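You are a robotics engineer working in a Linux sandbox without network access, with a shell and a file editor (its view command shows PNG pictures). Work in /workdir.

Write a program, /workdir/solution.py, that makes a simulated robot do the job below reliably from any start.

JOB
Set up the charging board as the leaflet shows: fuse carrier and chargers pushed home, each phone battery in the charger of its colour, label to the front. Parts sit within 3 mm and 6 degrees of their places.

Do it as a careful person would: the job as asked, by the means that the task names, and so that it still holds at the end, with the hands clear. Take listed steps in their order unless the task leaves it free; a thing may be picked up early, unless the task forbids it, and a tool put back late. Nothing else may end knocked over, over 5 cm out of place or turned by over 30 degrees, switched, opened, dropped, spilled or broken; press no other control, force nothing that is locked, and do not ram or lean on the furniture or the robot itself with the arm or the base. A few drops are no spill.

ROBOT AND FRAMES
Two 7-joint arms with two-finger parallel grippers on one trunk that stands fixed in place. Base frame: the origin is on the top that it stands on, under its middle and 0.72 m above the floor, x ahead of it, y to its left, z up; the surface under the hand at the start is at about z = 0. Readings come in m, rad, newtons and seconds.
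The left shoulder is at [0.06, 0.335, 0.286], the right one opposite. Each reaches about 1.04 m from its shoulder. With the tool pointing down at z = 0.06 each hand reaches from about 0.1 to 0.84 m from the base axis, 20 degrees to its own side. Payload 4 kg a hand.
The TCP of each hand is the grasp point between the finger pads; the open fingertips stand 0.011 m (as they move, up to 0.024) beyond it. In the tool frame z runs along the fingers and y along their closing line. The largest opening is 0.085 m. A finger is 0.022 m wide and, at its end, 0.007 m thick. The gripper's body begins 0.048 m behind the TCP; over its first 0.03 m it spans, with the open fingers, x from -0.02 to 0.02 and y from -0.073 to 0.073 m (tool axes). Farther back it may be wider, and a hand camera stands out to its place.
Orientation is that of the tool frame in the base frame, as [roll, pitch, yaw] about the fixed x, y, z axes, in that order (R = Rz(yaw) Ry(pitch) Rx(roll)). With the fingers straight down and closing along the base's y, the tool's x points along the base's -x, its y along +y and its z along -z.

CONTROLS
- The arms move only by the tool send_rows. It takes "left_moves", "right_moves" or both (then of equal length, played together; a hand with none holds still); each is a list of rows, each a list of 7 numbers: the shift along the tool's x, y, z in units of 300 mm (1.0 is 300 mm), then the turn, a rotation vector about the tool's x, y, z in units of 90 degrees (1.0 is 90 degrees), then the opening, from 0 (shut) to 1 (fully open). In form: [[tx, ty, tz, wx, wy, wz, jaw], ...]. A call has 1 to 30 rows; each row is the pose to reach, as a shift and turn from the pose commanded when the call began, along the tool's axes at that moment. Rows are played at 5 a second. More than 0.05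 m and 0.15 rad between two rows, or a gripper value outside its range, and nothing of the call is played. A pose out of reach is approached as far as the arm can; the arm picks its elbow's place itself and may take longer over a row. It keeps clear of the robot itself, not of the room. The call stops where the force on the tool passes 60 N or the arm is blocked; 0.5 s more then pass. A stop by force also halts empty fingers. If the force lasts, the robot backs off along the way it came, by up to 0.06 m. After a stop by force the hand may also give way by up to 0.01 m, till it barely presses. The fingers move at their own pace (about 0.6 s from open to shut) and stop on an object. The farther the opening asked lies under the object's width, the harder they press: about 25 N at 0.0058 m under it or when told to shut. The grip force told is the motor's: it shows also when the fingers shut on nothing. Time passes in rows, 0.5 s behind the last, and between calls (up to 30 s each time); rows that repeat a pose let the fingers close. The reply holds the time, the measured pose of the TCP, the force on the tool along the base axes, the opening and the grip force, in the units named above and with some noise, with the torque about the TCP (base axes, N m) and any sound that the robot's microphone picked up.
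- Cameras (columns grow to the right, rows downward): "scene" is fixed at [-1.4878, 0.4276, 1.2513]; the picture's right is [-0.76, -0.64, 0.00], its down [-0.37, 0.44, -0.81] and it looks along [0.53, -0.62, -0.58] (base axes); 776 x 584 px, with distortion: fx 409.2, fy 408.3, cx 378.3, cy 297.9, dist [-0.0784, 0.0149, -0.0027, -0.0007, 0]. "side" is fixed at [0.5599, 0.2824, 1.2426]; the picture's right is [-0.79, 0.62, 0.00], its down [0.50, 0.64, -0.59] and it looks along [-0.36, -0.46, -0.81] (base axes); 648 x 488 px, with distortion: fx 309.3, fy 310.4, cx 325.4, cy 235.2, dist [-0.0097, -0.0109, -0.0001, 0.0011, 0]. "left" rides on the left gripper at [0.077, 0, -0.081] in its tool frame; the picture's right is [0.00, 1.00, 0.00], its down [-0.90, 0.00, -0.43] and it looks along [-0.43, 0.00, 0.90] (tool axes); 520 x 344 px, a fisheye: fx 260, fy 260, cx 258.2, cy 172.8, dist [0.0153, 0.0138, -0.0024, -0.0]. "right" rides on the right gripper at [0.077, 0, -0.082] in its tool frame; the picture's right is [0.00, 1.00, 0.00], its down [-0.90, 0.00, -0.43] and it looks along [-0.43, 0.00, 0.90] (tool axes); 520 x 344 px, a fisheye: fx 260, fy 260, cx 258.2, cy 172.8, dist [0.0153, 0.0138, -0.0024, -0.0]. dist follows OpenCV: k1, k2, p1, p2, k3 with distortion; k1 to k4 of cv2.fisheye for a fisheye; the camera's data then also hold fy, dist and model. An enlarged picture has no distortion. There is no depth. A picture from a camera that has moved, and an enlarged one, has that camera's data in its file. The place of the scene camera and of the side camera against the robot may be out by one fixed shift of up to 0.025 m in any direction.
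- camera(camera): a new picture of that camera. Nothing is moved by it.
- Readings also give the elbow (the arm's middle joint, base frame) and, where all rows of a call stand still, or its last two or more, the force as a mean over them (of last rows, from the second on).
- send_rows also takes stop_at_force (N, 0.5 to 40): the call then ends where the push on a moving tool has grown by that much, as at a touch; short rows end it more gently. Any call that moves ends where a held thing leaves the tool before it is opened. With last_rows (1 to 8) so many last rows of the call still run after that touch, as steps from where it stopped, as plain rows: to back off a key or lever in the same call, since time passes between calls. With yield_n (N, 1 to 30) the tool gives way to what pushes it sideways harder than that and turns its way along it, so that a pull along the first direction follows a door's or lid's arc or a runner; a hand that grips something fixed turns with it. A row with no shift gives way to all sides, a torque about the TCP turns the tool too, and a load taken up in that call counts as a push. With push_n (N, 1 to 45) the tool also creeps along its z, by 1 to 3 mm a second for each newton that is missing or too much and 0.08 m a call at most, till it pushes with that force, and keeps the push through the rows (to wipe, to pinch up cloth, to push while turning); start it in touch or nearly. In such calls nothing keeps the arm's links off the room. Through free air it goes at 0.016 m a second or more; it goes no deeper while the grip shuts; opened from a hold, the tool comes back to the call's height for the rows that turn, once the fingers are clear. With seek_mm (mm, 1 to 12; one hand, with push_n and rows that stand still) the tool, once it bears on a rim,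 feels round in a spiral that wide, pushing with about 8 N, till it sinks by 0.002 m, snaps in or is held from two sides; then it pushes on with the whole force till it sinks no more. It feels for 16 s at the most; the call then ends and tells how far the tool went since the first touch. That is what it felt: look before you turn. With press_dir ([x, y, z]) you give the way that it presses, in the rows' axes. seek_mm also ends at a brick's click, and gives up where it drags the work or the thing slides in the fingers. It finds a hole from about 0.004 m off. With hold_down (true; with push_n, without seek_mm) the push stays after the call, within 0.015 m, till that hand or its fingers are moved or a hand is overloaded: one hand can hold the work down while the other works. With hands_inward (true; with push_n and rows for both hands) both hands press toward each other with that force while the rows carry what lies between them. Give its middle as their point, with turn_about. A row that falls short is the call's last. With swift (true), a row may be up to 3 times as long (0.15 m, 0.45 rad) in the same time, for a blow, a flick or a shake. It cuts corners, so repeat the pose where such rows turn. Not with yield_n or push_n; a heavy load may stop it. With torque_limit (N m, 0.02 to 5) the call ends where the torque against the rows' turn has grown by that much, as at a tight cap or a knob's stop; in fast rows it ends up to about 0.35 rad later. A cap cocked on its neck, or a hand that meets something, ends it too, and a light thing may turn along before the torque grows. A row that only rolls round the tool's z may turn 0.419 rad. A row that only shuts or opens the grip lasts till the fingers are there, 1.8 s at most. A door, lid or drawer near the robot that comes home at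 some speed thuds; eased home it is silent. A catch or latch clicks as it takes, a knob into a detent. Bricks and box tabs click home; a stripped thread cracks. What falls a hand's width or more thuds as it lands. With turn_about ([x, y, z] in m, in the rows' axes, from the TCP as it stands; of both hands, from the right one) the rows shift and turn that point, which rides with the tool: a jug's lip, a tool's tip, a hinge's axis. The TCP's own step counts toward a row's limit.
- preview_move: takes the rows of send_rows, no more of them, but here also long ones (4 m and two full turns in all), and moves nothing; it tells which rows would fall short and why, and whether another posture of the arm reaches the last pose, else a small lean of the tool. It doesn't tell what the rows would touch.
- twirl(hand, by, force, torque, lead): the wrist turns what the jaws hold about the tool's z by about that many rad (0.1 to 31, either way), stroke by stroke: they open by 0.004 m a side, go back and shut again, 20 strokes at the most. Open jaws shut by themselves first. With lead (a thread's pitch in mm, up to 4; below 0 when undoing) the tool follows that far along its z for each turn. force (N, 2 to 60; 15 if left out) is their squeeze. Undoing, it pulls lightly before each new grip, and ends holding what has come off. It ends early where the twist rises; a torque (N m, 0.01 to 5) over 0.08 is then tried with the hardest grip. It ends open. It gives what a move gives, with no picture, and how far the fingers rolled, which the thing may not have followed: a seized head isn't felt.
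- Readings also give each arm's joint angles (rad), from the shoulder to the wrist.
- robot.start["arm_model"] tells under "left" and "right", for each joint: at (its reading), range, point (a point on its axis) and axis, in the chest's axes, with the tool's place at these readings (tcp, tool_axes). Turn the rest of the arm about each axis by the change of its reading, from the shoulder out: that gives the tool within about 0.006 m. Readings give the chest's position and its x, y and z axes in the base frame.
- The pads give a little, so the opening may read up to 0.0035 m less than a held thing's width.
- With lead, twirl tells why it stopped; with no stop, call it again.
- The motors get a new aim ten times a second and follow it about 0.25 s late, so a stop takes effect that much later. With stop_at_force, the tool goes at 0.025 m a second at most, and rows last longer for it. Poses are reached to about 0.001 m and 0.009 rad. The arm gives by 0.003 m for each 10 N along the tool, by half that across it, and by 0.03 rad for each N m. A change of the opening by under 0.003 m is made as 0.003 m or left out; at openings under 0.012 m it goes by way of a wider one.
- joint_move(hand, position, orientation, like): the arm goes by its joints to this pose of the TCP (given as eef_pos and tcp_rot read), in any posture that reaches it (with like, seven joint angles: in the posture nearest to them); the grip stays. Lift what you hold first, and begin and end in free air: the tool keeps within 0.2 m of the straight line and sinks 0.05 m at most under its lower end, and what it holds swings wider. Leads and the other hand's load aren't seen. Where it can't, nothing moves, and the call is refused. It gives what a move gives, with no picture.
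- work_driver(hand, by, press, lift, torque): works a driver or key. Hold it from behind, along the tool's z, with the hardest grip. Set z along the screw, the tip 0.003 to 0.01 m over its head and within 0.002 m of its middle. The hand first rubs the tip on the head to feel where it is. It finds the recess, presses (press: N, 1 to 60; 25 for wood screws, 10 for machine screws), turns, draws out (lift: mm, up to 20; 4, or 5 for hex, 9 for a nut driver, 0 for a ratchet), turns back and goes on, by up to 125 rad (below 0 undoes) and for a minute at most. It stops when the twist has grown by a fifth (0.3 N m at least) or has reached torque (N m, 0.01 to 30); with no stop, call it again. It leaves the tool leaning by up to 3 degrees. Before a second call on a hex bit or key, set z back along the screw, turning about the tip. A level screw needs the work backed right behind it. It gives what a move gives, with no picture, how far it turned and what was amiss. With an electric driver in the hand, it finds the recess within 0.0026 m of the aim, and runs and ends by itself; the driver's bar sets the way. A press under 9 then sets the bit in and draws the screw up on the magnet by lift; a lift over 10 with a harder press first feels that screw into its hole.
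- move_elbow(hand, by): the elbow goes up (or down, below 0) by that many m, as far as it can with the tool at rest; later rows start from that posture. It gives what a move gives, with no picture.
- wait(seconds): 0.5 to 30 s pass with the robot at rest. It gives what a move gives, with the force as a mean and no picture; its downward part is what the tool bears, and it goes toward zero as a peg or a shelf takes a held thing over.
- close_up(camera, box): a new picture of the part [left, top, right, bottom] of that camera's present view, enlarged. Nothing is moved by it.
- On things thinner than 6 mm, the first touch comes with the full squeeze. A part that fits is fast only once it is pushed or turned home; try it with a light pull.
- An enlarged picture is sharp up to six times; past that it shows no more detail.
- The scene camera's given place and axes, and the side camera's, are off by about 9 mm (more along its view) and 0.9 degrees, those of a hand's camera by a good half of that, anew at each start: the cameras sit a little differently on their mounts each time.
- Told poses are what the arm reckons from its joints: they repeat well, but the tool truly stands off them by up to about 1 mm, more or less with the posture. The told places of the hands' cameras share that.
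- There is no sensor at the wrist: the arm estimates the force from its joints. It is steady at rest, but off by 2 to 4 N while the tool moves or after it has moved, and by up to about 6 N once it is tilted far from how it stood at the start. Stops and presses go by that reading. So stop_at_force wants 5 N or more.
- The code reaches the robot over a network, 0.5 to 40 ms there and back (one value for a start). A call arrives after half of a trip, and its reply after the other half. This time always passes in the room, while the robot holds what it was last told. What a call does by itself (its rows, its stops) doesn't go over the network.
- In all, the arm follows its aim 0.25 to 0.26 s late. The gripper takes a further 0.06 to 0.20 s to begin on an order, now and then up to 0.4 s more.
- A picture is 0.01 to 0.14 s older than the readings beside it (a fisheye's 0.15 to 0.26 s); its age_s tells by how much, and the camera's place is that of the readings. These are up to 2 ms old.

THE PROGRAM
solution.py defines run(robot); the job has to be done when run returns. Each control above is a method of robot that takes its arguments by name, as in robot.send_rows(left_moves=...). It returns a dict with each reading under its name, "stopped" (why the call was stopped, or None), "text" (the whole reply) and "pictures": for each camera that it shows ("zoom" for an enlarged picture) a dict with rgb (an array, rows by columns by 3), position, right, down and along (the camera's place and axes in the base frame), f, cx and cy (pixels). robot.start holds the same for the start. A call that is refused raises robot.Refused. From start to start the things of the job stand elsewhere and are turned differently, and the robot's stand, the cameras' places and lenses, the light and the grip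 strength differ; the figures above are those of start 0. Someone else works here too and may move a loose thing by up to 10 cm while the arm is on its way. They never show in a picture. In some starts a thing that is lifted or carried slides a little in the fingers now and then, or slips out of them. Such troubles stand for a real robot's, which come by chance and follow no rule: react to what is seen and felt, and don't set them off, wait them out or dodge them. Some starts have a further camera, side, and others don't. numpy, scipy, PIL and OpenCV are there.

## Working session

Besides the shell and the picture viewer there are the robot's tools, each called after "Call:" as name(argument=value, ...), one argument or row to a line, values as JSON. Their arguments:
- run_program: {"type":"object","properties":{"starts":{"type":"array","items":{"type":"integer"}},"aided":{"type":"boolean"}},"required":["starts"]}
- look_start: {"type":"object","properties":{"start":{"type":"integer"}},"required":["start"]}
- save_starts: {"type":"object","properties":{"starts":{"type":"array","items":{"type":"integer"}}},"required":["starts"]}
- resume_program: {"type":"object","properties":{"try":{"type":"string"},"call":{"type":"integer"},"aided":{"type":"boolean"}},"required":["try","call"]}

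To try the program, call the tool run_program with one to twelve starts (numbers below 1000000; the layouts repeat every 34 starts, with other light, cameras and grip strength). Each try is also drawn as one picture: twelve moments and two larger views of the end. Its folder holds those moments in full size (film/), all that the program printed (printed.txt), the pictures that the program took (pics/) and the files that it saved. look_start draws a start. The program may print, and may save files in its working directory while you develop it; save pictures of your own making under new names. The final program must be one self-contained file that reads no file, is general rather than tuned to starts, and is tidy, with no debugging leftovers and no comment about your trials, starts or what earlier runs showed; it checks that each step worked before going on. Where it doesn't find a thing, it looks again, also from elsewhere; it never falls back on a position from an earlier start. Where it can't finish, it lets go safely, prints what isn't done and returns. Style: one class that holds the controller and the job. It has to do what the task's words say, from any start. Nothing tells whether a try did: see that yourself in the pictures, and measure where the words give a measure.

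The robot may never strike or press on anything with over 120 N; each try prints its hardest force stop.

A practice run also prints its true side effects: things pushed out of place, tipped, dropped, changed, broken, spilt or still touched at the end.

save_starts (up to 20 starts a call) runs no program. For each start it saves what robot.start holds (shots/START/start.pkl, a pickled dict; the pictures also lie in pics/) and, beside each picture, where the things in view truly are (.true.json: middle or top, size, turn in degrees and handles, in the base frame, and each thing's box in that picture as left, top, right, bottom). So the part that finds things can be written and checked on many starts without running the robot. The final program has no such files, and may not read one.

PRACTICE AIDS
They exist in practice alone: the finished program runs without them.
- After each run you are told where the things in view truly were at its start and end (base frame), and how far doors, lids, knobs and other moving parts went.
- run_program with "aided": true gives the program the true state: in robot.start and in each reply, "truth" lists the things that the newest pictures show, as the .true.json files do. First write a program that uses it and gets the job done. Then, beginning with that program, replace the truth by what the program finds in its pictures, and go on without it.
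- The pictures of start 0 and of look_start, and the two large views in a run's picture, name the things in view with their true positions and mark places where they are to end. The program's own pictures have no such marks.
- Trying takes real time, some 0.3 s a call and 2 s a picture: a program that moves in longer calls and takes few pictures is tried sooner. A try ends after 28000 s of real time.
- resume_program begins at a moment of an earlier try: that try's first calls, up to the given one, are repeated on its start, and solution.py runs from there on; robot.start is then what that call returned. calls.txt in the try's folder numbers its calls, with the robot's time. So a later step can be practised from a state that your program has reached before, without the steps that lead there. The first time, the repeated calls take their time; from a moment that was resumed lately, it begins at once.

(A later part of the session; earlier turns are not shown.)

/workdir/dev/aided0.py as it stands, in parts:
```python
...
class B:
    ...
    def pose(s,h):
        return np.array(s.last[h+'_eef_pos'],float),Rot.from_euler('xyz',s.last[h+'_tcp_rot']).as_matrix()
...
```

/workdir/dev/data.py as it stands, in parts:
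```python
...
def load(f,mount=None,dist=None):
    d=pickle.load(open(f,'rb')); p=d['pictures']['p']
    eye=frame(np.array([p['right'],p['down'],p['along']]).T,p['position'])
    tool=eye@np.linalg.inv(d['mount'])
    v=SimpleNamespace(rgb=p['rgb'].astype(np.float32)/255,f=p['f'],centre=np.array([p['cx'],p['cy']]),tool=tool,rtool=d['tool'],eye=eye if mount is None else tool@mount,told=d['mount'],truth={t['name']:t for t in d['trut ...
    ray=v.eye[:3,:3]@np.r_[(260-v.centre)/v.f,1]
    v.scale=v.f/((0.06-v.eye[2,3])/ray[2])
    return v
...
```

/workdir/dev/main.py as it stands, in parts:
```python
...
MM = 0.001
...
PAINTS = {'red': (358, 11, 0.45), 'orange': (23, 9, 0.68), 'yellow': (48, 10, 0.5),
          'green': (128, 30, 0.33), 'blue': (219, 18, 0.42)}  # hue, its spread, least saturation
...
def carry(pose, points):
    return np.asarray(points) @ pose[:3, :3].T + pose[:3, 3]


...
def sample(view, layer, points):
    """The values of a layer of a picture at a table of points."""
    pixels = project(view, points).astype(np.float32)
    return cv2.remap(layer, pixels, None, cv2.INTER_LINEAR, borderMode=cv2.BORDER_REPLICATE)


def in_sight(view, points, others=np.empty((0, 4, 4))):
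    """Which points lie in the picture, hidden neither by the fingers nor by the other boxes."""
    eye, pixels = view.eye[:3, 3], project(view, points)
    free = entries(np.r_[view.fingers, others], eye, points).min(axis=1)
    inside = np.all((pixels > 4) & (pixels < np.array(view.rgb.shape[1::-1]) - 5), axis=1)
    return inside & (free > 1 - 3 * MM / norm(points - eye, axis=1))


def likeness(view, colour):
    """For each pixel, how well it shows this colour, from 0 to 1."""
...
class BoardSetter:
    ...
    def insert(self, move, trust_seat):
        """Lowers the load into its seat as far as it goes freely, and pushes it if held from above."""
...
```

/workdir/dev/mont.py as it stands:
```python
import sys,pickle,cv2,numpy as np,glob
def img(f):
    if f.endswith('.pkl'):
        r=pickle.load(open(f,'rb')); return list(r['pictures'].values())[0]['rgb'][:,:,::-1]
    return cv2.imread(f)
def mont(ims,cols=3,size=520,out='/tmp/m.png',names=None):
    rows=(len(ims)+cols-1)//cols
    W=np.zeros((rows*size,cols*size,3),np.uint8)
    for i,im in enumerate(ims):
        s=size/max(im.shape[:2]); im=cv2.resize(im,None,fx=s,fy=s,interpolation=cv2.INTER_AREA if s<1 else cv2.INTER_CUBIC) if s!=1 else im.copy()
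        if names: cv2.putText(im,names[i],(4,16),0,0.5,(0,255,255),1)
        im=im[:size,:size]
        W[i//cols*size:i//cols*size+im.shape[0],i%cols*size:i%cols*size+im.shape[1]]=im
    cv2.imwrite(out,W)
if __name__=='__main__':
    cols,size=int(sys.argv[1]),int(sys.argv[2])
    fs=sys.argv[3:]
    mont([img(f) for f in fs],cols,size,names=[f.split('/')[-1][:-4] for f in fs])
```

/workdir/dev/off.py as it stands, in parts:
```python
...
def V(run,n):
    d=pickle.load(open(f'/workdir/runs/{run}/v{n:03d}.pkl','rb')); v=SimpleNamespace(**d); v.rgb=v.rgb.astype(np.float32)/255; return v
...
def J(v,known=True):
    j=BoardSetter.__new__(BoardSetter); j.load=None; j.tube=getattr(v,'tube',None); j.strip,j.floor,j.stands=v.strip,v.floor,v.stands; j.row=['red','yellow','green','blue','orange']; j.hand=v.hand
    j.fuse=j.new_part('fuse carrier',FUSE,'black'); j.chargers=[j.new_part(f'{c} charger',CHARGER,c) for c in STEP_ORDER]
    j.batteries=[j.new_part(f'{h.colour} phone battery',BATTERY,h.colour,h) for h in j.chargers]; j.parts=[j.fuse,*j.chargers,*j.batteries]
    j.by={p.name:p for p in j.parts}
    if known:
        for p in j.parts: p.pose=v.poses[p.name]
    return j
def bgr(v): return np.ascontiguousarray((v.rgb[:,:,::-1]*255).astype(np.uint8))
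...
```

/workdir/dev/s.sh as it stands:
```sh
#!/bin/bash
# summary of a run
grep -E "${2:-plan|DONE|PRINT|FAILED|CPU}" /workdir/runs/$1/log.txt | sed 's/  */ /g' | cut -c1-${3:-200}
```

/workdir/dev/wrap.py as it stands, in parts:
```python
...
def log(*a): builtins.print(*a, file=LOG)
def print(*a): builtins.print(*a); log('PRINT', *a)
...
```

Call:
run_program(
  starts=[1,3,11,13],
  aided=true,
)

```text
start 1: the program ran to its end; ended at 835 s after 671 calls; force stops 0; side effects: none; picture: runs/020_start1/film.png
truly, at the start (base frame, m): red phone battery middle [0.322, -0.351, 0.039], turned -90.0 degrees; yellow phone battery middle [0.322, -0.195, 0.039], turned -90.0 degrees; green phone battery middle [0.322, -0.403, 0.039], turned -90.0 degrees; blue phone battery middle [0.322, -0.247, 0.039], turned -90.0 degrees; orange phone battery middle [0.322, -0.299, 0.039], turned -90.0 degrees; fuse carrier middle [0.462, -0.358, 0.02], turned -22.0 degrees; red charger middle [0.322, 0.195, 0.044], turned -90.0 degrees; yellow charger middle [0.322, 0.055, 0.044], turned -90.0 degrees; green charger middle [0.322, 0.335, 0.044], turned -90.0 degrees; blue charger middle [0.322, 0.125, 0.044], turned -90.0 degrees; orange charger middle [0.322, 0.265, 0.044], turned -90.0 degrees; charging strip middle [0.458, -0.03, 0.037], turned -90.0 degrees; grey work mat middle [0.38, -0.03, 0.019], turned -90.0 degrees; glue tube middle [0.63, 0.25, 0.042], turned -90.0 degrees; charging leaflet middle [0.674, -0.041, 0.133], turned -90.0 degrees; paste jar middle [0.63, 0.34, 0.036], turned -90.0 degrees
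truly, at the end (base frame, m): red phone battery middle [0.468, 0.121, 0.111], turned -90.0 degrees; yellow phone battery middle [0.468, 0.055, 0.111], turned -90.0 degrees; green phone battery middle [0.468, -0.011, 0.111], turned -90.0 degrees; blue phone battery middle [0.468, -0.077, 0.111], turned -90.0 degrees; orange phone battery middle [0.467, -0.143, 0.111], turned -90.0 degrees; fuse carrier middle [0.459, -0.197, 0.061], turned -91.0 degrees; red charger middle [0.46, 0.121, 0.069], turned -90.0 degrees; yellow charger middle [0.46, 0.055, 0.069], turned -90.0 degrees; green charger middle [0.46, -0.011, 0.069], turned -90.0 degrees; blue charger middle [0.46, -0.077, 0.069], turned -90.0 degrees; orange charger middle [0.459, -0.143, 0.069], turned -90.0 degrees; blue cloth middle [0.273, 0.469, 0.021], its own corners [[0.346, 0.557, 0.001], [0.238, 0.537, 0.001], [0.216, 0.378, 0.001], [0.391, 0.474, 0.015]], 22% lying open; paste jar middle [0.63, 0.34, 0.036], turned -90.0 degrees; glue tube middle [0.63, 0.25, 0.042], turned -90.0 degrees; service tray middle [0.62, 0.56, 0.015], turned -90.0 degrees; contact spray can middle [0.735, 0.363, 0.062], turned -90.0 degrees
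The charging board is set up.

start 3: the program ran to its end; ended at 812 s after 698 calls; force stops 0; side effects: none; picture: runs/020_start3/film.png
truly, at the start (base frame, m): red phone battery middle [0.322, -0.351, 0.039], turned -90.0 degrees; yellow phone battery middle [0.322, -0.195, 0.039], turned -90.0 degrees; green phone battery middle [0.322, -0.403, 0.039], turned -90.0 degrees; blue phone battery middle [0.322, -0.247, 0.039], turned -90.0 degrees; orange phone battery middle [0.322, -0.299, 0.039], turned -90.0 degrees; fuse carrier middle [0.467, -0.358, 0.02], turned -22.0 degrees; red charger middle [0.322, 0.195, 0.044], turned -90.0 degrees; yellow charger middle [0.322, 0.055, 0.044], turned -90.0 degrees; green charger middle [0.322, 0.335, 0.044], turned -90.0 degrees; blue charger middle [0.322, 0.125, 0.044], turned -90.0 degrees; orange charger middle [0.322, 0.265, 0.044], turned -90.0 degrees; charging strip middle [0.458, -0.03, 0.037], turned -90.0 degrees; charging leaflet middle [0.672, -0.035, 0.133], turned -89.0 degrees; grey work mat middle [0.38, -0.03, 0.019], turned -90.0 degrees; glue tube middle [0.63, 0.25, 0.042], turned -90.0 degrees; flux bottle middle [0.735, 0.227, 0.047], turned -90.0 degrees
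truly, at the end (base frame, m): red phone battery middle [0.468, 0.122, 0.111], turned -90.0 degrees; yellow phone battery middle [0.468, 0.056, 0.111], turned -90.0 degrees; green phone battery middle [0.468, -0.01, 0.111], turned -91.0 degrees; blue phone battery middle [0.468, -0.076, 0.111], turned -90.0 degrees; orange phone battery middle [0.468, -0.142, 0.111], turned -90.0 degrees; fuse carrier middle [0.46, -0.196, 0.061], turned -90.0 degrees; red charger middle [0.46, 0.122, 0.069], turned -90.0 degrees; yellow charger middle [0.46, 0.056, 0.069], turned -90.0 degrees; green charger middle [0.46, -0.01, 0.069], turned -90.0 degrees; blue charger middle [0.46, -0.076, 0.069], turned -90.0 degrees; orange charger middle [0.46, -0.142, 0.069], turned -90.0 degrees; blue cloth middle [0.273, 0.469, 0.021], its own corners [[0.346, 0.557, 0.001], [0.238, 0.537, 0.001], [0.216, 0.378, 0.001], [0.391, 0.474, 0.015]], 22% lying open; paste jar middle [0.63, 0.34, 0.036], turned -90.0 degrees; glue tube middle [0.63, 0.25, 0.042], turned -90.0 degrees; service tray middle [0.62, 0.56, 0.015], turned -90.0 degrees; contact spray can middle [0.735, 0.363, 0.062], turned -90.0 degrees
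blue charger: it is no longer where it was; looking again
The charging board is set up.

start 11: the program ran to its end; ended at 1212 s after 1008 calls; force stops 0; side effects: none; picture: runs/020_start11/film.png
truly, at the start (base frame, m): red phone battery middle [0.322, -0.351, 0.039], turned -90.0 degrees; yellow phone battery middle [0.322, -0.195, 0.039], turned -90.0 degrees; green phone battery middle [0.322, -0.403, 0.039], turned -90.0 degrees; blue phone battery middle [0.322, -0.247, 0.039], turned -90.0 degrees; orange phone battery middle [0.322, -0.299, 0.039], turned -90.0 degrees; fuse carrier middle [0.418, -0.356, 0.02], turned 151.0 degrees; red charger middle [0.322, 0.195, 0.044], turned -90.0 degrees; yellow charger middle [0.322, 0.055, 0.044], turned -90.0 degrees; green charger middle [0.322, 0.335, 0.044], turned -90.0 degrees; blue charger middle [0.322, 0.125, 0.044], turned -90.0 degrees; orange charger middle [0.322, 0.265, 0.044], turned -90.0 degrees; charging strip middle [0.458, -0.03, 0.037], turned -90.0 degrees; glue tube middle [0.63, 0.25, 0.042], turned -90.0 degrees; grey work mat middle [0.38, -0.03, 0.019], turned -90.0 degrees; charging leaflet middle [0.674, -0.037, 0.133], turned -89.0 degrees; paste jar middle [0.63, 0.34, 0.036], turned -90.0 degrees
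truly, at the end (base frame, m): red phone battery middle [0.468, 0.121, 0.111], turned -90.0 degrees; yellow phone battery middle [0.468, 0.055, 0.111], turned -90.0 degrees; green phone battery middle [0.468, -0.011, 0.111], turned -90.0 degrees; blue phone battery middle [0.468, -0.077, 0.111], turned -91.0 degrees; orange phone battery middle [0.468, -0.142, 0.111], turned -90.0 degrees; fuse carrier middle [0.46, -0.196, 0.061], turned -90.0 degrees; red charger middle [0.46, 0.122, 0.069], turned -90.0 degrees; yellow charger middle [0.46, 0.056, 0.069], turned -90.0 degrees; green charger middle [0.46, -0.01, 0.069], turned -90.0 degrees; blue charger middle [0.46, -0.076, 0.069], turned -90.0 degrees; orange charger middle [0.46, -0.142, 0.069], turned -90.0 degrees; blue cloth middle [0.273, 0.469, 0.021], its own corners [[0.346, 0.557, 0.001], [0.238, 0.537, 0.001], [0.216, 0.378, 0.001], [0.391, 0.474, 0.015]], 22% lying open; paste jar middle [0.63, 0.34, 0.036], turned -90.0 degrees; glue tube middle [0.63, 0.25, 0.042], turned -90.0 degrees; service tray middle [0.62, 0.56, 0.015], turned -90.0 degrees; contact spray can middle [0.735, 0.363, 0.062], turned -90.0 degrees
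fuse carrier: the fingers did not close on it; looking again
yellow phone battery: its seat is not where it was; looking again
green phone battery: its seat is not where it was; looking again
The charging board is set up.

start 13: the program ran to its end; ended at 837 s after 681 calls; force stops 0; side effects: none; picture: runs/020_start13/film.png
truly, at the start (base frame, m): red phone battery middle [0.322, -0.351, 0.039], turned -90.0 degrees; yellow phone battery middle [0.322, -0.195, 0.039], turned -90.0 degrees; green phone battery middle [0.322, -0.403, 0.039], turned -90.0 degrees; blue phone battery middle [0.322, -0.247, 0.039], turned -90.0 degrees; orange phone battery middle [0.322, -0.299, 0.039], turned -90.0 degrees; fuse carrier middle [0.461, -0.368, 0.02], turned 163.0 degrees; red charger middle [0.322, 0.195, 0.044], turned -90.0 degrees; yellow charger middle [0.322, 0.04, 0.044], turned 138.0 degrees; green charger middle [0.322, 0.335, 0.044], turned -90.0 degrees; blue charger middle [0.322, 0.125, 0.044], turned -90.0 degrees; orange charger middle [0.322, 0.265, 0.044], turned -90.0 degrees; charging strip middle [0.458, -0.03, 0.037], turned -90.0 degrees; grey work mat middle [0.38, -0.03, 0.019], turned -90.0 degrees; glue tube middle [0.63, 0.25, 0.042], turned -90.0 degrees; charging leaflet middle [0.675, -0.03, 0.133], turned -90.0 degrees; paste jar middle [0.63, 0.34, 0.036], turned -90.0 degrees
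truly, at the end (base frame, m): red phone battery middle [0.467, 0.121, 0.111], turned -90.0 degrees; yellow phone battery middle [0.467, 0.055, 0.111], turned -90.0 degrees; green phone battery middle [0.467, -0.012, 0.111], turned -90.0 degrees; blue phone battery middle [0.467, -0.078, 0.111], turned -90.0 degrees; orange phone battery middle [0.466, -0.143, 0.111], turned -90.0 degrees; fuse carrier middle [0.458, -0.197, 0.061], turned -89.0 degrees; red charger middle [0.46, 0.121, 0.069], turned -90.0 degrees; yellow charger middle [0.459, 0.055, 0.069], turned -90.0 degrees; green charger middle [0.459, -0.011, 0.069], turned -90.0 degrees; blue charger middle [0.459, -0.077, 0.069], turned -90.0 degrees; orange charger middle [0.459, -0.143, 0.069], turned -90.0 degrees; blue cloth middle [0.273, 0.469, 0.021], its own corners [[0.346, 0.557, 0.001], [0.238, 0.537, 0.001], [0.216, 0.378, 0.001], [0.391, 0.474, 0.015]], 22% lying open; paste jar middle [0.63, 0.34, 0.036], turned -90.0 degrees; glue tube middle [0.63, 0.25, 0.042], turned -90.0 degrees; service tray middle [0.62, 0.56, 0.015], turned -90.0 degrees; contact spray can middle [0.735, 0.363, 0.062], turned -90.0 degrees
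The charging board is set up.
```

```bash
cd /workdir; for s in 1 3 11 13; do echo "== $s"; dev/s.sh 020_start$s "plan.*fuse|CPU|check_grip.*tilt [0-9][0-9]|recognise fuse" 175; grep seek_mm runs/020_start$s/log.txt | sed 's/q \[[^]]*\]//; s/  */ /g; s/.push_n.*since the first touch//' | cut -c1-200; done; grep -B7 "FAILED" runs/020_start3/log.txt | sed 's/q \[[^]]*\]//; s/  */ /g' | cut -c1-190
```

```text
== 1
 recognise fuse carrier [46, 47] [ 465. -370. 17.1] 0.43 [ 458.4 -366.2 20.6][-154.4 -86.6 -136.8]
 recognise fuse carrier [46, 47] [ 464. -368. 17.1] 0.43 [ 458.5 -366.3 20.5][130.6 86.4 19.4]
 recognise fuse carrier [46, 47] [ 416. -380. 97.1] 0.10 [ 414.3 -378.3 87.8][-105.8 -1.2 166.6]
 recognise fuse carrier [46, 47] [ 446. -344. 67.1] 0.09 [ 452.4 -350.3 46.5][20.6 85.9 54. ]
 recognise fuse carrier [48, 49] [ 458.5 -366.3 20.5] 0.44 [ 458.5 -366. 20.1][171.7 87.7 60. ]
 recognise fuse carrier [48, 49] [ 463.5 -370.3 17.1] 0.44 [ 458.6 -366. 20.1][-134.8 -86.9 -156.7]
 recognise fuse carrier [48, 49] [ 439.5 -334.3 82.1] 0.07 [ 439.8 -334.2 76.5][ 108. -22.9 -112.2]
 recognise fuse carrier [48, 49] [ 442.5 -373.3 52.1] 0.20 [ 456. -367.1 30.4][128.3 82.4 -76.1]
 plan 8.7s fuse carrier right cost 14.8 open 20.0 rest True grip [-22.5 0. -24.4][180. -90. 0.] target [290.1 -80. 20. ][-135. 90. 0.]
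 check_grip 0.1s grip [-22.6 0. -24.2][180. -90. 0.] c[296.5 -86.4 105.3] TRUE [296. -86. 105.] yaw -44.0 tilt 85
 recognise fuse carrier [52, 53] [289.7 -80.8 20.3] 0.59 [289.6 -80.1 19.3][-56. 87.7 80. ]
 plan 0.3s fuse carrier right cost 13.7 open 35.8 rest False grip [18.4 0. 20.8][180. 30. 0.] target [ 460.3 -196.8 70.1][ 0. 0. -0.]
 recognise fuse carrier [56, 57] [ 457.8 -196.5 73.9] 0.57 [ 458.9 -196.3 74.4][ -0.3 -0.8 178.9]
 recognise fuse carrier [58, 59] [ 458.9 -196.3 74.4] 0.63 [ 458.8 -196.5 69.1][ 0.3 1.2 -1.1]
CPU 141 calls 671 pictures 129
 .256 335.3 1 r [ 475.7 -196.9 94.6] F [3.0, 0.5, 9.3] w21.9 el0.53 {: [-0.0012, -0.0009, -0.0014]']
== 3
 recognise fuse carrier [46, 47] [ 470. -370. 17.] 0.46 [ 465.7 -366.2 19.7][-144.1 -87.4 -147. ]
 recognise fuse carrier [46, 47] [ 466. -368. 17.] 0.46 [ 465.7 -366.3 19.9][-134.5 -90. -157.4]
 recognise fuse carrier [46, 47] [ 439. -377. 67.] 0.12 [ 436.9 -376.8 63.1][108. -14.9 -29.1]
 recognise fuse carrier [46, 47] [ 454. -341. 67.] 0.09 [ 453.1 -340.9 61.1][-76.7 14.3 156.1]
 recognise fuse carrier [48, 49] [ 465.7 -366.2 19.7] 0.45 [ 465.7 -366.1 19.5][-128.9 -86.8 -162.3]
 recognise fuse carrier [48, 49] [ 464.7 -367.2 17. ] 0.44 [ 465.7 -366.1 19.5][-126.7 -86.5 -164.4]
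 recognise fuse carrier [48, 49] [ 437.7 -376.2 67. ] 0.13 [ 439.3 -375.2 58.2][106.6 -11.8 -27.4]
 recognise fuse carrier [48, 49] [ 452.7 -340.2 67. ] 0.09 [ 451.7 -341.6 56.7][16.2 15.4 64.2]
 plan 11.2s fuse carrier right cost 15.9 open 20.0 rest True grip [ 22.5 0. -24.4][ 0. -90. 0.] target [290.9 -80. 19.9][-45. -90. 0.]
 check_grip 0.1s grip [ 22.3 0. -23.9][ 0. -90. 0.] c[296.8 -85.9 106.1] TRUE [296. -86. 106.] yaw -45.0 tilt 84
 recognise fuse carrier [52, 53] [291.6 -79.9 19.2] 0.54 [291.6 -79.5 19.2][-16.9 87.9 119.3]
 plan 0.3s fuse carrier right cost 13.6 open 35.8 rest False grip [18.4 0. 20.8][180. 30. 0.] target [ 461.4 -196.4 70. ][0. 0. 0.]
 recognise fuse carrier [56, 57] [ 459.6 -195.5 74.5] 0.61 [ 461.5 -195.4 73.9][0.2 0.3 0.2]
 recognise fuse carrier [58, 59] [ 461.5 -195.4 73.9] 0.61 [ 461.5 -195.5 69.1][-0.1 0.4 0.3]
CPU 129 calls 698 pictures 136
 .254 317.7 1 r [ 477.4 -195.5 95.1] F [0.6, 0.4, 1.8] w22.1 el0.53 {: [-0.0008, 0.0001, -0.0067]', 'stopped in row 1 (right hand): it sank and bears again, or is held from two sides; the commanded po
== 11
 recognise fuse carrier [62, 63] [ 420. -350. 17.] 0.42 [ 421.9 -349. 19.9][122.4 -90. 118.3]
 recognise fuse carrier [62, 63] [ 419. -348. 17.] 0.42 [ 421.9 -349. 19.9][131.5 -90. 109.2]
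 recognise fuse carrier [62, 63] [ 392. -357. 67.] 0.07 [ 392.2 -359.6 69.3][-70.1 -3.1 -32.6]
 recognise fuse carrier [62, 63] [ 374. -363. 97.] 0.10 [ 381.8 -363.2 87.3][-116.6 11. 142.4]
 recognise fuse carrier [72, 73] [ 421.9 -349. 19.9] 0.40 [ 421.5 -349.1 20.5][160.5 -85.3 79. ]
 recognise fuse carrier [72, 73] [ 417.9 -350. 17. ] 0.40 [ 421.5 -349.1 20.5][161.7 -85.3 77.8]
 recognise fuse carrier [72, 73] [ 384.9 -359. 82. ] 0.09 [ 389.4 -360.3 75.5][-70.9 -11.6 -27.9]
 recognise fuse carrier [72, 73] [ 402.9 -323. 67. ] 0.07 [ 408.2 -326. 61.2][-100.5 -16.9 -32.9]
 plan 9.6s fuse carrier right cost 15.5 open 20.0 rest True grip [ 22.5 0. -24.4][180. 90. 0.] target [289.6 -80. 19.9][180. -90. 0.]
 recognise fuse carrier [76, 77] [ 421.8 -349.6 20.5] 0.45 [ 423.4 -346.1 19.9][-156.6 90. -95.7]
 recognise fuse carrier [76, 77] [ 420.8 -344.6 17. ] 0.45 [ 423.4 -346.1 19.9][-157.1 90. -96.2]
 recognise fuse carrier [76, 77] [ 402.8 -350.6 52. ] 0.18 [ 414.5 -350.6 35.2][ 2. 0.2 63.1]
 recognise fuse carrier [76, 77] [ 384.8 -356.6 82. ] 0.09 [ 390.7 -358.1 73.9][ 69. 12.8 149.9]
 plan 10.3s fuse carrier right cost 16.5 open 20.0 rest True grip [-22.5 0. -28.6][-0. 90. 0.] target [289.6 -80. 19.9][-0. 90. 0.]
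 check_grip 0.1s grip [-22. 0. -28.4][-0. 90. 0.] c[280.4 -79.4 104.9] TRUE [281. -79. 105.] yaw -180.0 tilt 90
 recognise fuse carrier [80, 81] [288.4 -80.4 19.7] 0.62 [289.7 -80.3 19.3][-176.7 -87.4 -3.6]
 plan 0.4s fuse carrier right cost 14.2 open 35.8 rest False grip [23.2 0. 15.6][180. 60. 0.] target [ 459.8 -196.1 70. ][ 0. 0. 135.]
 recognise fuse carrier [84, 85] [ 459.8 -195.9 78.7] 0.72 [ 459.1 -195.5 79.2][ -0.5 2.4 134.1]
 plan 0.5s fuse carrier right cost 3.5 open 29.8 rest False grip [ 0. 0. 20.][180. 0. 90.] target [ 460.2 -196.4 70. ][ 0. 0. -0.]
 recognise fuse carrier [88, 89] [ 459.8 -196.4 68.5] 0.58 [ 459.6 -196.2 68.9][-0.9 0.7 -1. ]
CPU 237 calls 1008 pictures 203
== 13
 recognise fuse carrier [46, 47] [ 470. -360. 16.6] 0.49 [ 464.5 -360.6 19.3][-16.6 -89.9 -90.3]
 recognise fuse carrier [46, 47] [ 469. -361. 16.6] 0.49 [ 464.6 -360.6 19.3][-10.8 89.1 62.6]
 recognise fuse carrier [46, 47] [ 451. -367. 51.6] 0.14 [ 452.1 -364.5 44.8][ 69.5 12.1 157.9]
 recognise fuse carrier [46, 47] [ 448. -328. 81.6] 0.08 [ 449.4 -332.4 70.4][-113.1 -12.9 -13.7]
 recognise fuse carrier [48, 49] [ 464.6 -360.6 19.3] 0.49 [ 464.3 -360.8 19.2][ 175.6 86.9 -112.8]
 recognise fuse carrier [48, 49] [ 469.6 -361.6 16.6] 0.48 [ 464.3 -360.8 19.2][ 175.9 86.7 -112.6]
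 recognise fuse carrier [48, 49] [ 430.6 -370.6 81.6] 0.12 [ 433.7 -370.6 72.6][-113.5 26.7 157.6]
 recognise fuse carrier [48, 49] [ 448.6 -334.6 66.6] 0.10 [ 450.9 -337.3 59.7][-107.2 -6.8 -21.6]
 plan 10.4s fuse carrier right cost 17.1 open 20.0 rest True grip [-22.5 0. -28.6][-0. 90. 0.] target [290.2 -80. 19.5][-0. 90. 0.]
 check_grip 0.1s grip [-37.7 -0. -28.7][-111.5 90. -111.5] c[281.2 -80.1 90.3] TRUE [282. -80. 106.] yaw -180.0 tilt 86
 recognise fuse carrier [52, 53] [290.6 -79.6 18.3] 0.66 [291. -79.6 19.5][175.8 -90. 4.4]
 plan 0.4s fuse carrier right cost 13.8 open 35.8 rest False grip [23.2 0. 15.6][180. 60. 0.] target [ 460.6 -195.5 69.6][ 0. 0. 135.]
 recognise fuse carrier [56, 57] [ 459.3 -195.1 74.1] 0.58 [ 460.7 -196.3 73.5][ -1. 2.7 134.4]
 plan 0.5s fuse carrier right cost 3.6 open 29.8 rest False grip [ 0. 0. 20.][180. 0. 90.] target [ 460.3 -195.7 69.6][0. 0. 0.]
 recognise fuse carrier [60, 61] [ 458.1 -197.5 67.4] 0.56 [ 458.6 -197.2 68.1][ 0.8 -1.6 -179.4]
CPU 141 calls 681 pictures 131
 .255 317.0 1 r [ 442.2 -178.6 88.4] F [2.5, -0.6, 3.6] w22.1 el0.54 {: [-0.0008, 0.0002, -0.0059]', 'stopped in row 1 (right hand): it sank and bears again, or is held from two sides; the commanded p
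 .280 362.7 1 r [ 457.9 -198.2 91.7] F [9.3, -5.4, 7.1] w16.1 el0.63 {: [-0.0023, -0.0012, -0.0025]']
 recognise blue charger [78, 79] [323.1 124.4 47.6] 0.62 [323.7 124.6 47. ][-0. 0.3 0.1]
 inspect 2.0s blue charger True [323.7 124.6 47. ][-0. 0.3 0.1] c[323.7 124.6 42.5] TRUE [322. 125. 44.] yaw 0.0 tilt 0
 plan 0.4s blue charger left cost 2.2 open 54.0 rest False grip [-0. 0. 18.5][180. 0. 180.] target [461. -76.4 73. ][0. 0. 0.]
 .395 483.1 3 l [324.2 124.4 133.2] F [1.0, -0.8, 0.4] w54.1 el0.65 
 .396 484.0 2 l [323.9 124.5 109.2] F [0.4, -0.8, 1.9] w54.1 el0.65 
 snap 0.0s v080
 remeasure 0.0s blue charger False 0.10 [323.7 124.6 47. ][-0. 0.3 0.1] c[323.7 124.6 42.5] TRUE [317. 85. 44.] yaw 5.0 tilt 0
 pick FAILED RuntimeError('it is no longer where it was')
```

```bash
cd /workdir; grep -B7 "FAILED" runs/020_start11/log.txt | grep -v inhand | sed 's/q \[[^]]*\]//; s/  */ /g' | cut -c1-190;  grep -h "remeasure" runs/020*/log.txt | awk '{k=$3" "$4; for(i=1;i<=NF;i++) if($i=="True"||$i=="False"){print k, $(i+1); break}}' | sort | awk '{k=$1" "$2; n[k]++; if(!(k in m)) m[k]=$3; a[k]=a[k]" "$3} END{for(k in n) print k, n[k], substr(a[k],1,60)}' | sort -k2
```

```text
 .317 369.4 JM r [ 409.7 -366.7 237.8] F [-0.3, 0.1, 1.3] w20.4 el0.69 
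 .318 371.1 6 r [ 410.6 -365.5 69.9] F [0.5, 1.1, 1.9] w20.4 el0.63 
 snap 0.0s v074
 remeasure 0.0s fuse carrier True 0.49 [ 421.8 -349.6 20.5][161.9 -85.3 77.7] c[ 417.3 -357.3 21.2] TRUE [ 418. -356. 20.] yaw -119.0 tilt 90
 .321 373.9 4 r [ 410. -368.8 44.3] F [-0.4, -0.2, 0.5] w20.4 el0.63 {'stop_at_force': 8} 
 .322 375.0 1 r [ 410. -369.1 44.6] F [0.0, -0.9, 2.0] w0.0 el0.62 
 .323 376.2 1 r [ 409.9 -369.1 43.5] F [1.2, -0.3, 1.9] w20.0 el0.62 
 pick FAILED RuntimeError('the fingers did not close on it')
--
 check_grip 0.1s grip [ 0.1 0. 21. ][180. 0. 180.] c[467.7 55.9 149.6] TRUE [468. 56. 150.] yaw 0.0 tilt 0
 remeasure 0.0s yellow charger False 0.26 [459.3 55.6 73. ][ 0. 0. -0.] c[459.3 55.6 68.5] TRUE [460. 56. 69.] yaw 0.0 tilt 0
 remeasure 0.0s red charger False 0.27 [459.3 121.6 73. ][ 0. 0. -0.] c[459.3 121.6 68.5] TRUE [460. 122. 69.] yaw 0.0 tilt 0
 remeasure 0.0s green charger False 0.26 [459.2 -10.4 73. ][ 0. 0. -0.] c[459.2 -10.4 68.5] TRUE [460. -10. 69.] yaw 0.0 tilt 0
 check_seat 0.1s False home [467.4 55.6 110.5][ 0. 0. -0.]
 insert FAILED RuntimeError('its seat is not where it was')
--
 check_grip 0.1s grip [-0.3 0. 20.3][180. 0. 180.] c[468.5 -11.6 188. ] TRUE [468. -12. 189.] yaw 0.0 tilt 0
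 remeasure 0.0s yellow charger False 0.19 [459.6 54.9 73. ][ 0. 0. -0.] c[459.6 54.9 68.5] TRUE [460. 56. 69.] yaw 0.0 tilt 0
 remeasure 0.0s blue charger False 0.22 [459.6 -77.1 73. ][ 0. 0. -0.] c[459.6 -77.1 68.5] TRUE [460. -76. 69.] yaw 0.0 tilt 0
 remeasure 0.0s green charger False 0.26 [459.6 -11.1 73. ][ 0. 0. -0.] c[459.6 -11.1 68.5] TRUE [460. -10. 69.] yaw 0.0 tilt 0
 check_seat 0.1s False home [467.7 -11.1 110.5][ 0. 0. -0.]
 insert FAILED RuntimeError('its seat is not where it was')
fuse carrier 11  0.29 0.30 0.43 0.45 0.49 0.54 0.58 0.62 0.64 0.75 0.82
orange charger 12  0.23 0.25 0.27 0.30 0.37 0.39 0.40 0.43 0.64 0.65 0.72 0.76
red charger 13  0.26 0.27 0.27 0.28 0.30 0.34 0.35 0.39 0.45 0.73 0.75 0.79
blue charger 18  0.10 0.20 0.21 0.22 0.29 0.30 0.30 0.31 0.34 0.34 0.38 0.39
yellow charger 18  0.19 0.26 0.26 0.26 0.33 0.34 0.37 0.46 0.48 0.51 0.54 0.55
green charger 18  0.20 0.23 0.26 0.26 0.28 0.29 0.32 0.37 0.38 0.38 0.40 0.41
orange phone 12  0.57 0.65 0.69 0.73 0.75 0.75 0.75 0.75 0.76 0.77 0.77 0.82
red phone 12  0.65 0.67 0.70 0.71 0.74 0.75 0.75 0.77 0.79 0.81 0.82 0.83
blue phone 13  0.63 0.64 0.64 0.66 0.76 0.81 0.82 0.83 0.83 0.83 0.84 0.87
green phone 9  0.55 0.67 0.73 0.74 0.80 0.81 0.85 0.88 0.89
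yellow phone 9  0.58 0.71 0.78 0.79 0.83 0.83 0.83 0.85 0.85
```

```bash
cd /workdir; grep -E "inspect|calibrate|find_strip|read_leaf" runs/020_start11/log.txt | head -24 | sed 's/  */ /g' | cut -c1-150; grep -B12 "check_seat.*False" runs/020_start11/log.txt | grep snap; grep -B12 "check_grip.*90.3" runs/020_start13/log.txt | grep -E "snap|inhand"
```

```text
 find_strip 0.4s [460.7 -13.5 57. ][0. 0. 0.4]
 calibrate 1.3s error [ 2.2 1.8 -4.9][0.1 0. 0.5] strip [459.7 -10.2 62.1][ 0. 0. -0.1]
 read_leaflet 0.1s ['red', 'yellow', 'green', 'blue', 'orange']
 find_strip 0.5s [459.5 -15.8 71.6][ 0. 0. -0.5]
 calibrate 1.3s error [ 4.7 -4.3 8.7][ 0. 0.2 -0.4] strip [459.6 -10.1 62. ][ 0. 0. -0.]
 inspect 8.6s yellow charger False None c TRUE [322. 55. 44.] yaw 0.0 tilt 0
 inspect 4.5s yellow charger False None c TRUE [322. 55. 44.] yaw 0.0 tilt 0
 inspect 7.0s yellow charger False None c TRUE [322. 55. 44.] yaw 0.0 tilt 0
 inspect 5.7s yellow charger False None c TRUE [322. 55. 44.] yaw 0.0 tilt 0
 inspect 4.6s yellow charger False None c TRUE [322. 55. 44.] yaw 0.0 tilt 0
 inspect 2.4s red charger True [321.7 195.1 47.7][-0. 0.7 0.1] c[321.7 195.1 43.2] TRUE [322. 195. 44.] yaw 0.0 tilt 0
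 inspect 2.5s orange charger True [321.8 265.2 47.4][0. 1. 0.] c[321.7 265.2 42.9] TRUE [322. 265. 44.] yaw 0.0 tilt 0
 inspect 2.4s blue charger True [321.7 125.1 47.9][-0. 0.5 0. ] c[321.7 125.1 43.4] TRUE [322. 125. 44.] yaw 0.0 tilt 0
 inspect 2.1s green charger True [321.9 335.2 47.4][-0.1 0.3 0. ] c[321.8 335.2 42.9] TRUE [322. 335. 44.] yaw 0.0 tilt 0
 inspect 7.7s yellow phone battery False None c TRUE [ 322. -195. 39.] yaw 0.0 tilt 0
 inspect 5.6s yellow phone battery False None c TRUE [ 322. -195. 39.] yaw 0.0 tilt 0
 inspect 1.7s yellow phone battery True [ 321.6 -195.2 38.5][ 0. -0. -0.2] c[ 321.6 -195.2 38.5] TRUE [ 322. -195. 39.] yaw 0.0 tilt 0
 inspect 6.4s red phone battery False None c TRUE [ 322. -351. 39.] yaw 0.0 tilt 0
 inspect 4.6s red phone battery False None c TRUE [ 322. -351. 39.] yaw 0.0 tilt 0
 inspect 1.7s red phone battery True [ 321.6 -351.2 38.4][ 0.1 0.1 -0.2] c[ 321.6 -351.2 38.4] TRUE [ 322. -351. 39.] yaw 0.0 tilt 0
 inspect 1.9s orange phone battery True [ 321.5 -299. 38.4][ 0. 0.1 -0.1] c[ 321.5 -299. 38.4] TRUE [ 322. -299. 39.] yaw 0.0 tilt 0
 inspect 5.9s blue phone battery True [ 321.8 -247.3 38. ][ 0. -0. -0.2] c[ 321.8 -247.3 38. ] TRUE [ 322. -247. 39.] yaw 0.0 tilt 0
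 inspect 5.6s green phone battery True [ 321.6 -403.3 37.6][ 0.2 0.1 -0.3] c[ 321.6 -403.3 37.6] TRUE [ 322. -403. 39.] yaw 0.0 tilt 0
 inspect 4.7s fuse carrier True [ 421.9 -349. 19.9][131.5 -90. 109.2] c[ 417.5 -356.8 19.9] TRUE [ 418. -356. 20.] yaw -119.0 tilt 90
  snap 0.0s v051
     inhand 0.00 [281.2 -80.1 106.2]
     inhand 0.00 [281.2 -80.1 102.2]
     inhand 0.09 [280.9 -80.1  97.5]
     inhand 0.36 [280.9 -80.1  93.7]
     inhand 0.38 [281.2 -80.1  90.3]
     inhand 0.28 [280.8 -80.2  85.8]
     inhand 0.17 [280.5 -80.2  81.5]
     inhand 0.06 [281.1 -80.2  78.1]
     inhand 0.00 [281.2 -80.1 106.2]
```

```bash
cd /workdir; grep -E "candidates" runs/020_start11/log.txt | head -3 | cut -c1-170;  grep -E "recognise yellow ch" runs/020_start11/log.txt | head -4 | cut -c1-170; grep -B16 "check_seat.*False" runs/020_start11/log.txt | grep snap; cat > /tmp/t2.py <<'EOF'
import sys; sys.path.insert(0,'/workdir/dev')
from off import *
R='020_start11'; ims=[]
for n in (20,21,22,25):
    v=V(R,n); ims.append(bgr(v))
for n in (20,21,22,25):
    v=V(R,n); ims.append((np.dstack([likeness(v,'red'),likeness(v,'yellow'),likeness(v,'orange')])[:,:,::-1]*255).astype(np.uint8))
mont(ims,4,350)
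EOF
python3 /tmp/t2.py
```

```text
  candidates 0.7s yellow charger [[315, 60, 52], [330, -195, 67], [295, 110, 112], [295, 10, 112], [310, 375, 52]]
  candidates 0.0s yellow charger [[314, 53, 52], [365, 29, 17], [272, 86, 112]]
  candidates 0.0s yellow charger [[323, -196, 52]]
     recognise yellow charger [26, 27] [315.  60.  52.] 0.29 [322.2  54.6  47.4][0.2 0.6 0.1]
     recognise yellow charger [26, 27] [314.  53.  52.] 0.29 [322.2  54.6  47.4][0.1 0.6 0.1]
     recognise yellow charger [26, 27] [365.  29.  17.] 0.02 [360.8  29.8  35. ][-90.   -0.  -43.7]
     recognise yellow charger [26, 27] [272.  86. 112.] 0.05 [275.3  90.1 114.1][ 168.8    6.7 -173. ]
  snap 0.0s v133
  snap 0.0s v174
  snap 0.0s v191
```

View /tmp/m.png

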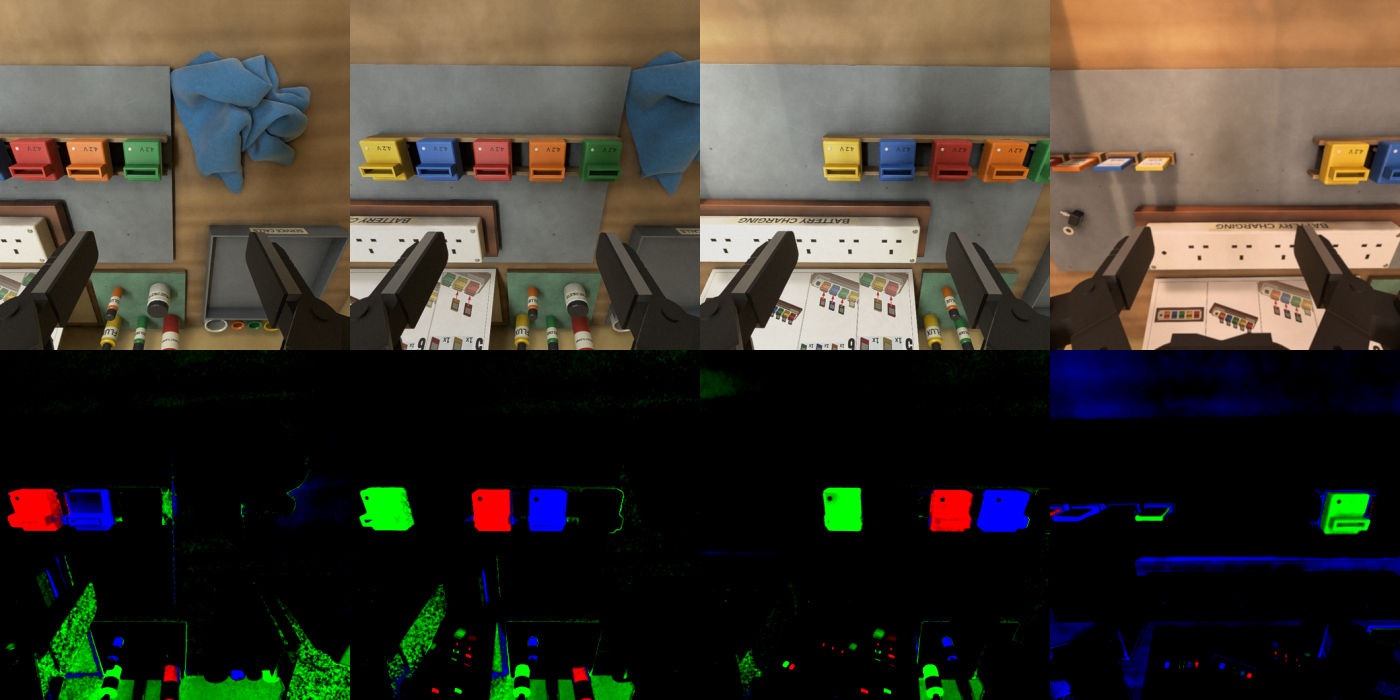

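```bash
cd /workdir; cat > /tmp/t5.py <<'EOF'
import sys,glob; sys.path.insert(0,'/workdir/dev')
from off import *
import colorsys,collections
rows=collections.defaultdict(list)
def hs(c):
    h,s,v=colorsys.rgb_to_hsv(*c); return h*360,s
def cast(rgb):
    px=cv2.resize(rgb,(40,40),interpolation=cv2.INTER_AREA).reshape(-1,3)+0.01
    px=px[px.max(1)>0.12]; l=np.log(px); c=l-l.mean(1,keepdims=True)
    d=norm(c[:,None]-c,axis=2); w=np.exp(-(d/0.06)**2).sum(1)*np.exp(-(norm(c,axis=1)/0.35)**2)
    return np.exp(c[np.argmax(w)])
for R in sorted(glob.glob('/workdir/runs/0[12]*/log.txt')):
    R=R.split('/')[-2]
    if R<'018': continue
    n=len(glob.glob(f'/workdir/runs/{R}/v*.pkl')); cam=collections.defaultdict(list)
    for i in range(1,n+1):
        v=V(R,i); g=cast(v.rgb)
        if v.strip is None or (i<20 and i>10): cam[v.hand].append(g)
        if i<26: continue
        G=np.median(cam[v.hand],axis=0)
        j=J(v)
        for p in j.chargers:
            if p.pose is None or (v.load and v.load[0]==p.name) or norm(p.pose[:3,3]-v.point)>0.08: continue
            pts=carry(p.pose,np.array([[x,y,11] for x in (-20,-14,-8) for y in (-15,-8,0,8,15)])*MM); ok=in_sight(v,pts)
            if ok.sum()<8: continue
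            c=np.median(sample(v,v.rgb,pts[None])[0][ok],axis=0)
            if hs(c)[1]<0.25: continue
            rows[p.colour].append([*hs(c),*hs(c/G),*hs(c/g)])
    print(R,{h:(np.median(c,axis=0)*100).round().astype(int).tolist() for h,c in cam.items()})
for c,r in rows.items():
    r=np.array(r); r[:,::2]=(r[:,::2]-PAINTS[c][0]+180)%360-180+PAINTS[c][0]; r[:,1::2]*=100
    print(c,len(r),' | '.join('h %s s %s'%(np.percentile(r[:,k],[1,50,99]).round().astype(int),np.percentile(r[:,k+1],[1,50]).round().astype(int)) for k in (0,2,4)))
EOF
python3 /tmp/t5.py
```

```text
018_start20 {'right': [108, 101, 92], 'left': [103, 101, 97]}
019_start0 {'right': [105, 101, 94], 'left': [102, 102, 96]}
019_start1 {'right': [109, 101, 91], 'left': [101, 102, 97]}
019_start6 {'right': [104, 101, 95], 'left': [103, 101, 96]}
020_start1 {'right': [108, 101, 91], 'left': [101, 102, 98]}
020_start11 {'right': [118, 99, 85], 'left': [102, 102, 96]}
020_start13 {'right': [102, 102, 96], 'left': [105, 102, 94]}
020_start3 {'right': [104, 102, 95], 'left': [97, 102, 101]}
red 150 h [363 365 368] s [56 71] | h [360 364 367] s [53 67] | h [361 364 367] s [54 68]
yellow 227 h [36 44 56] s [61 78] | h [43 45 57] s [57 75] | h [42 46 58] s [60 75]
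orange 153 h [20 24 28] s [67 78] | h [21 24 28] s [64 77] | h [21 24 28] s [63 76]
blue 202 h [216 219 223] s [45 61] | h [218 221 224] s [57 64] | h [218 221 223] s [52 65]
green 197 h [101 122 132] s [40 49] | h [114 129 136] s [41 49] | h [114 131 136] s [41 50]
```

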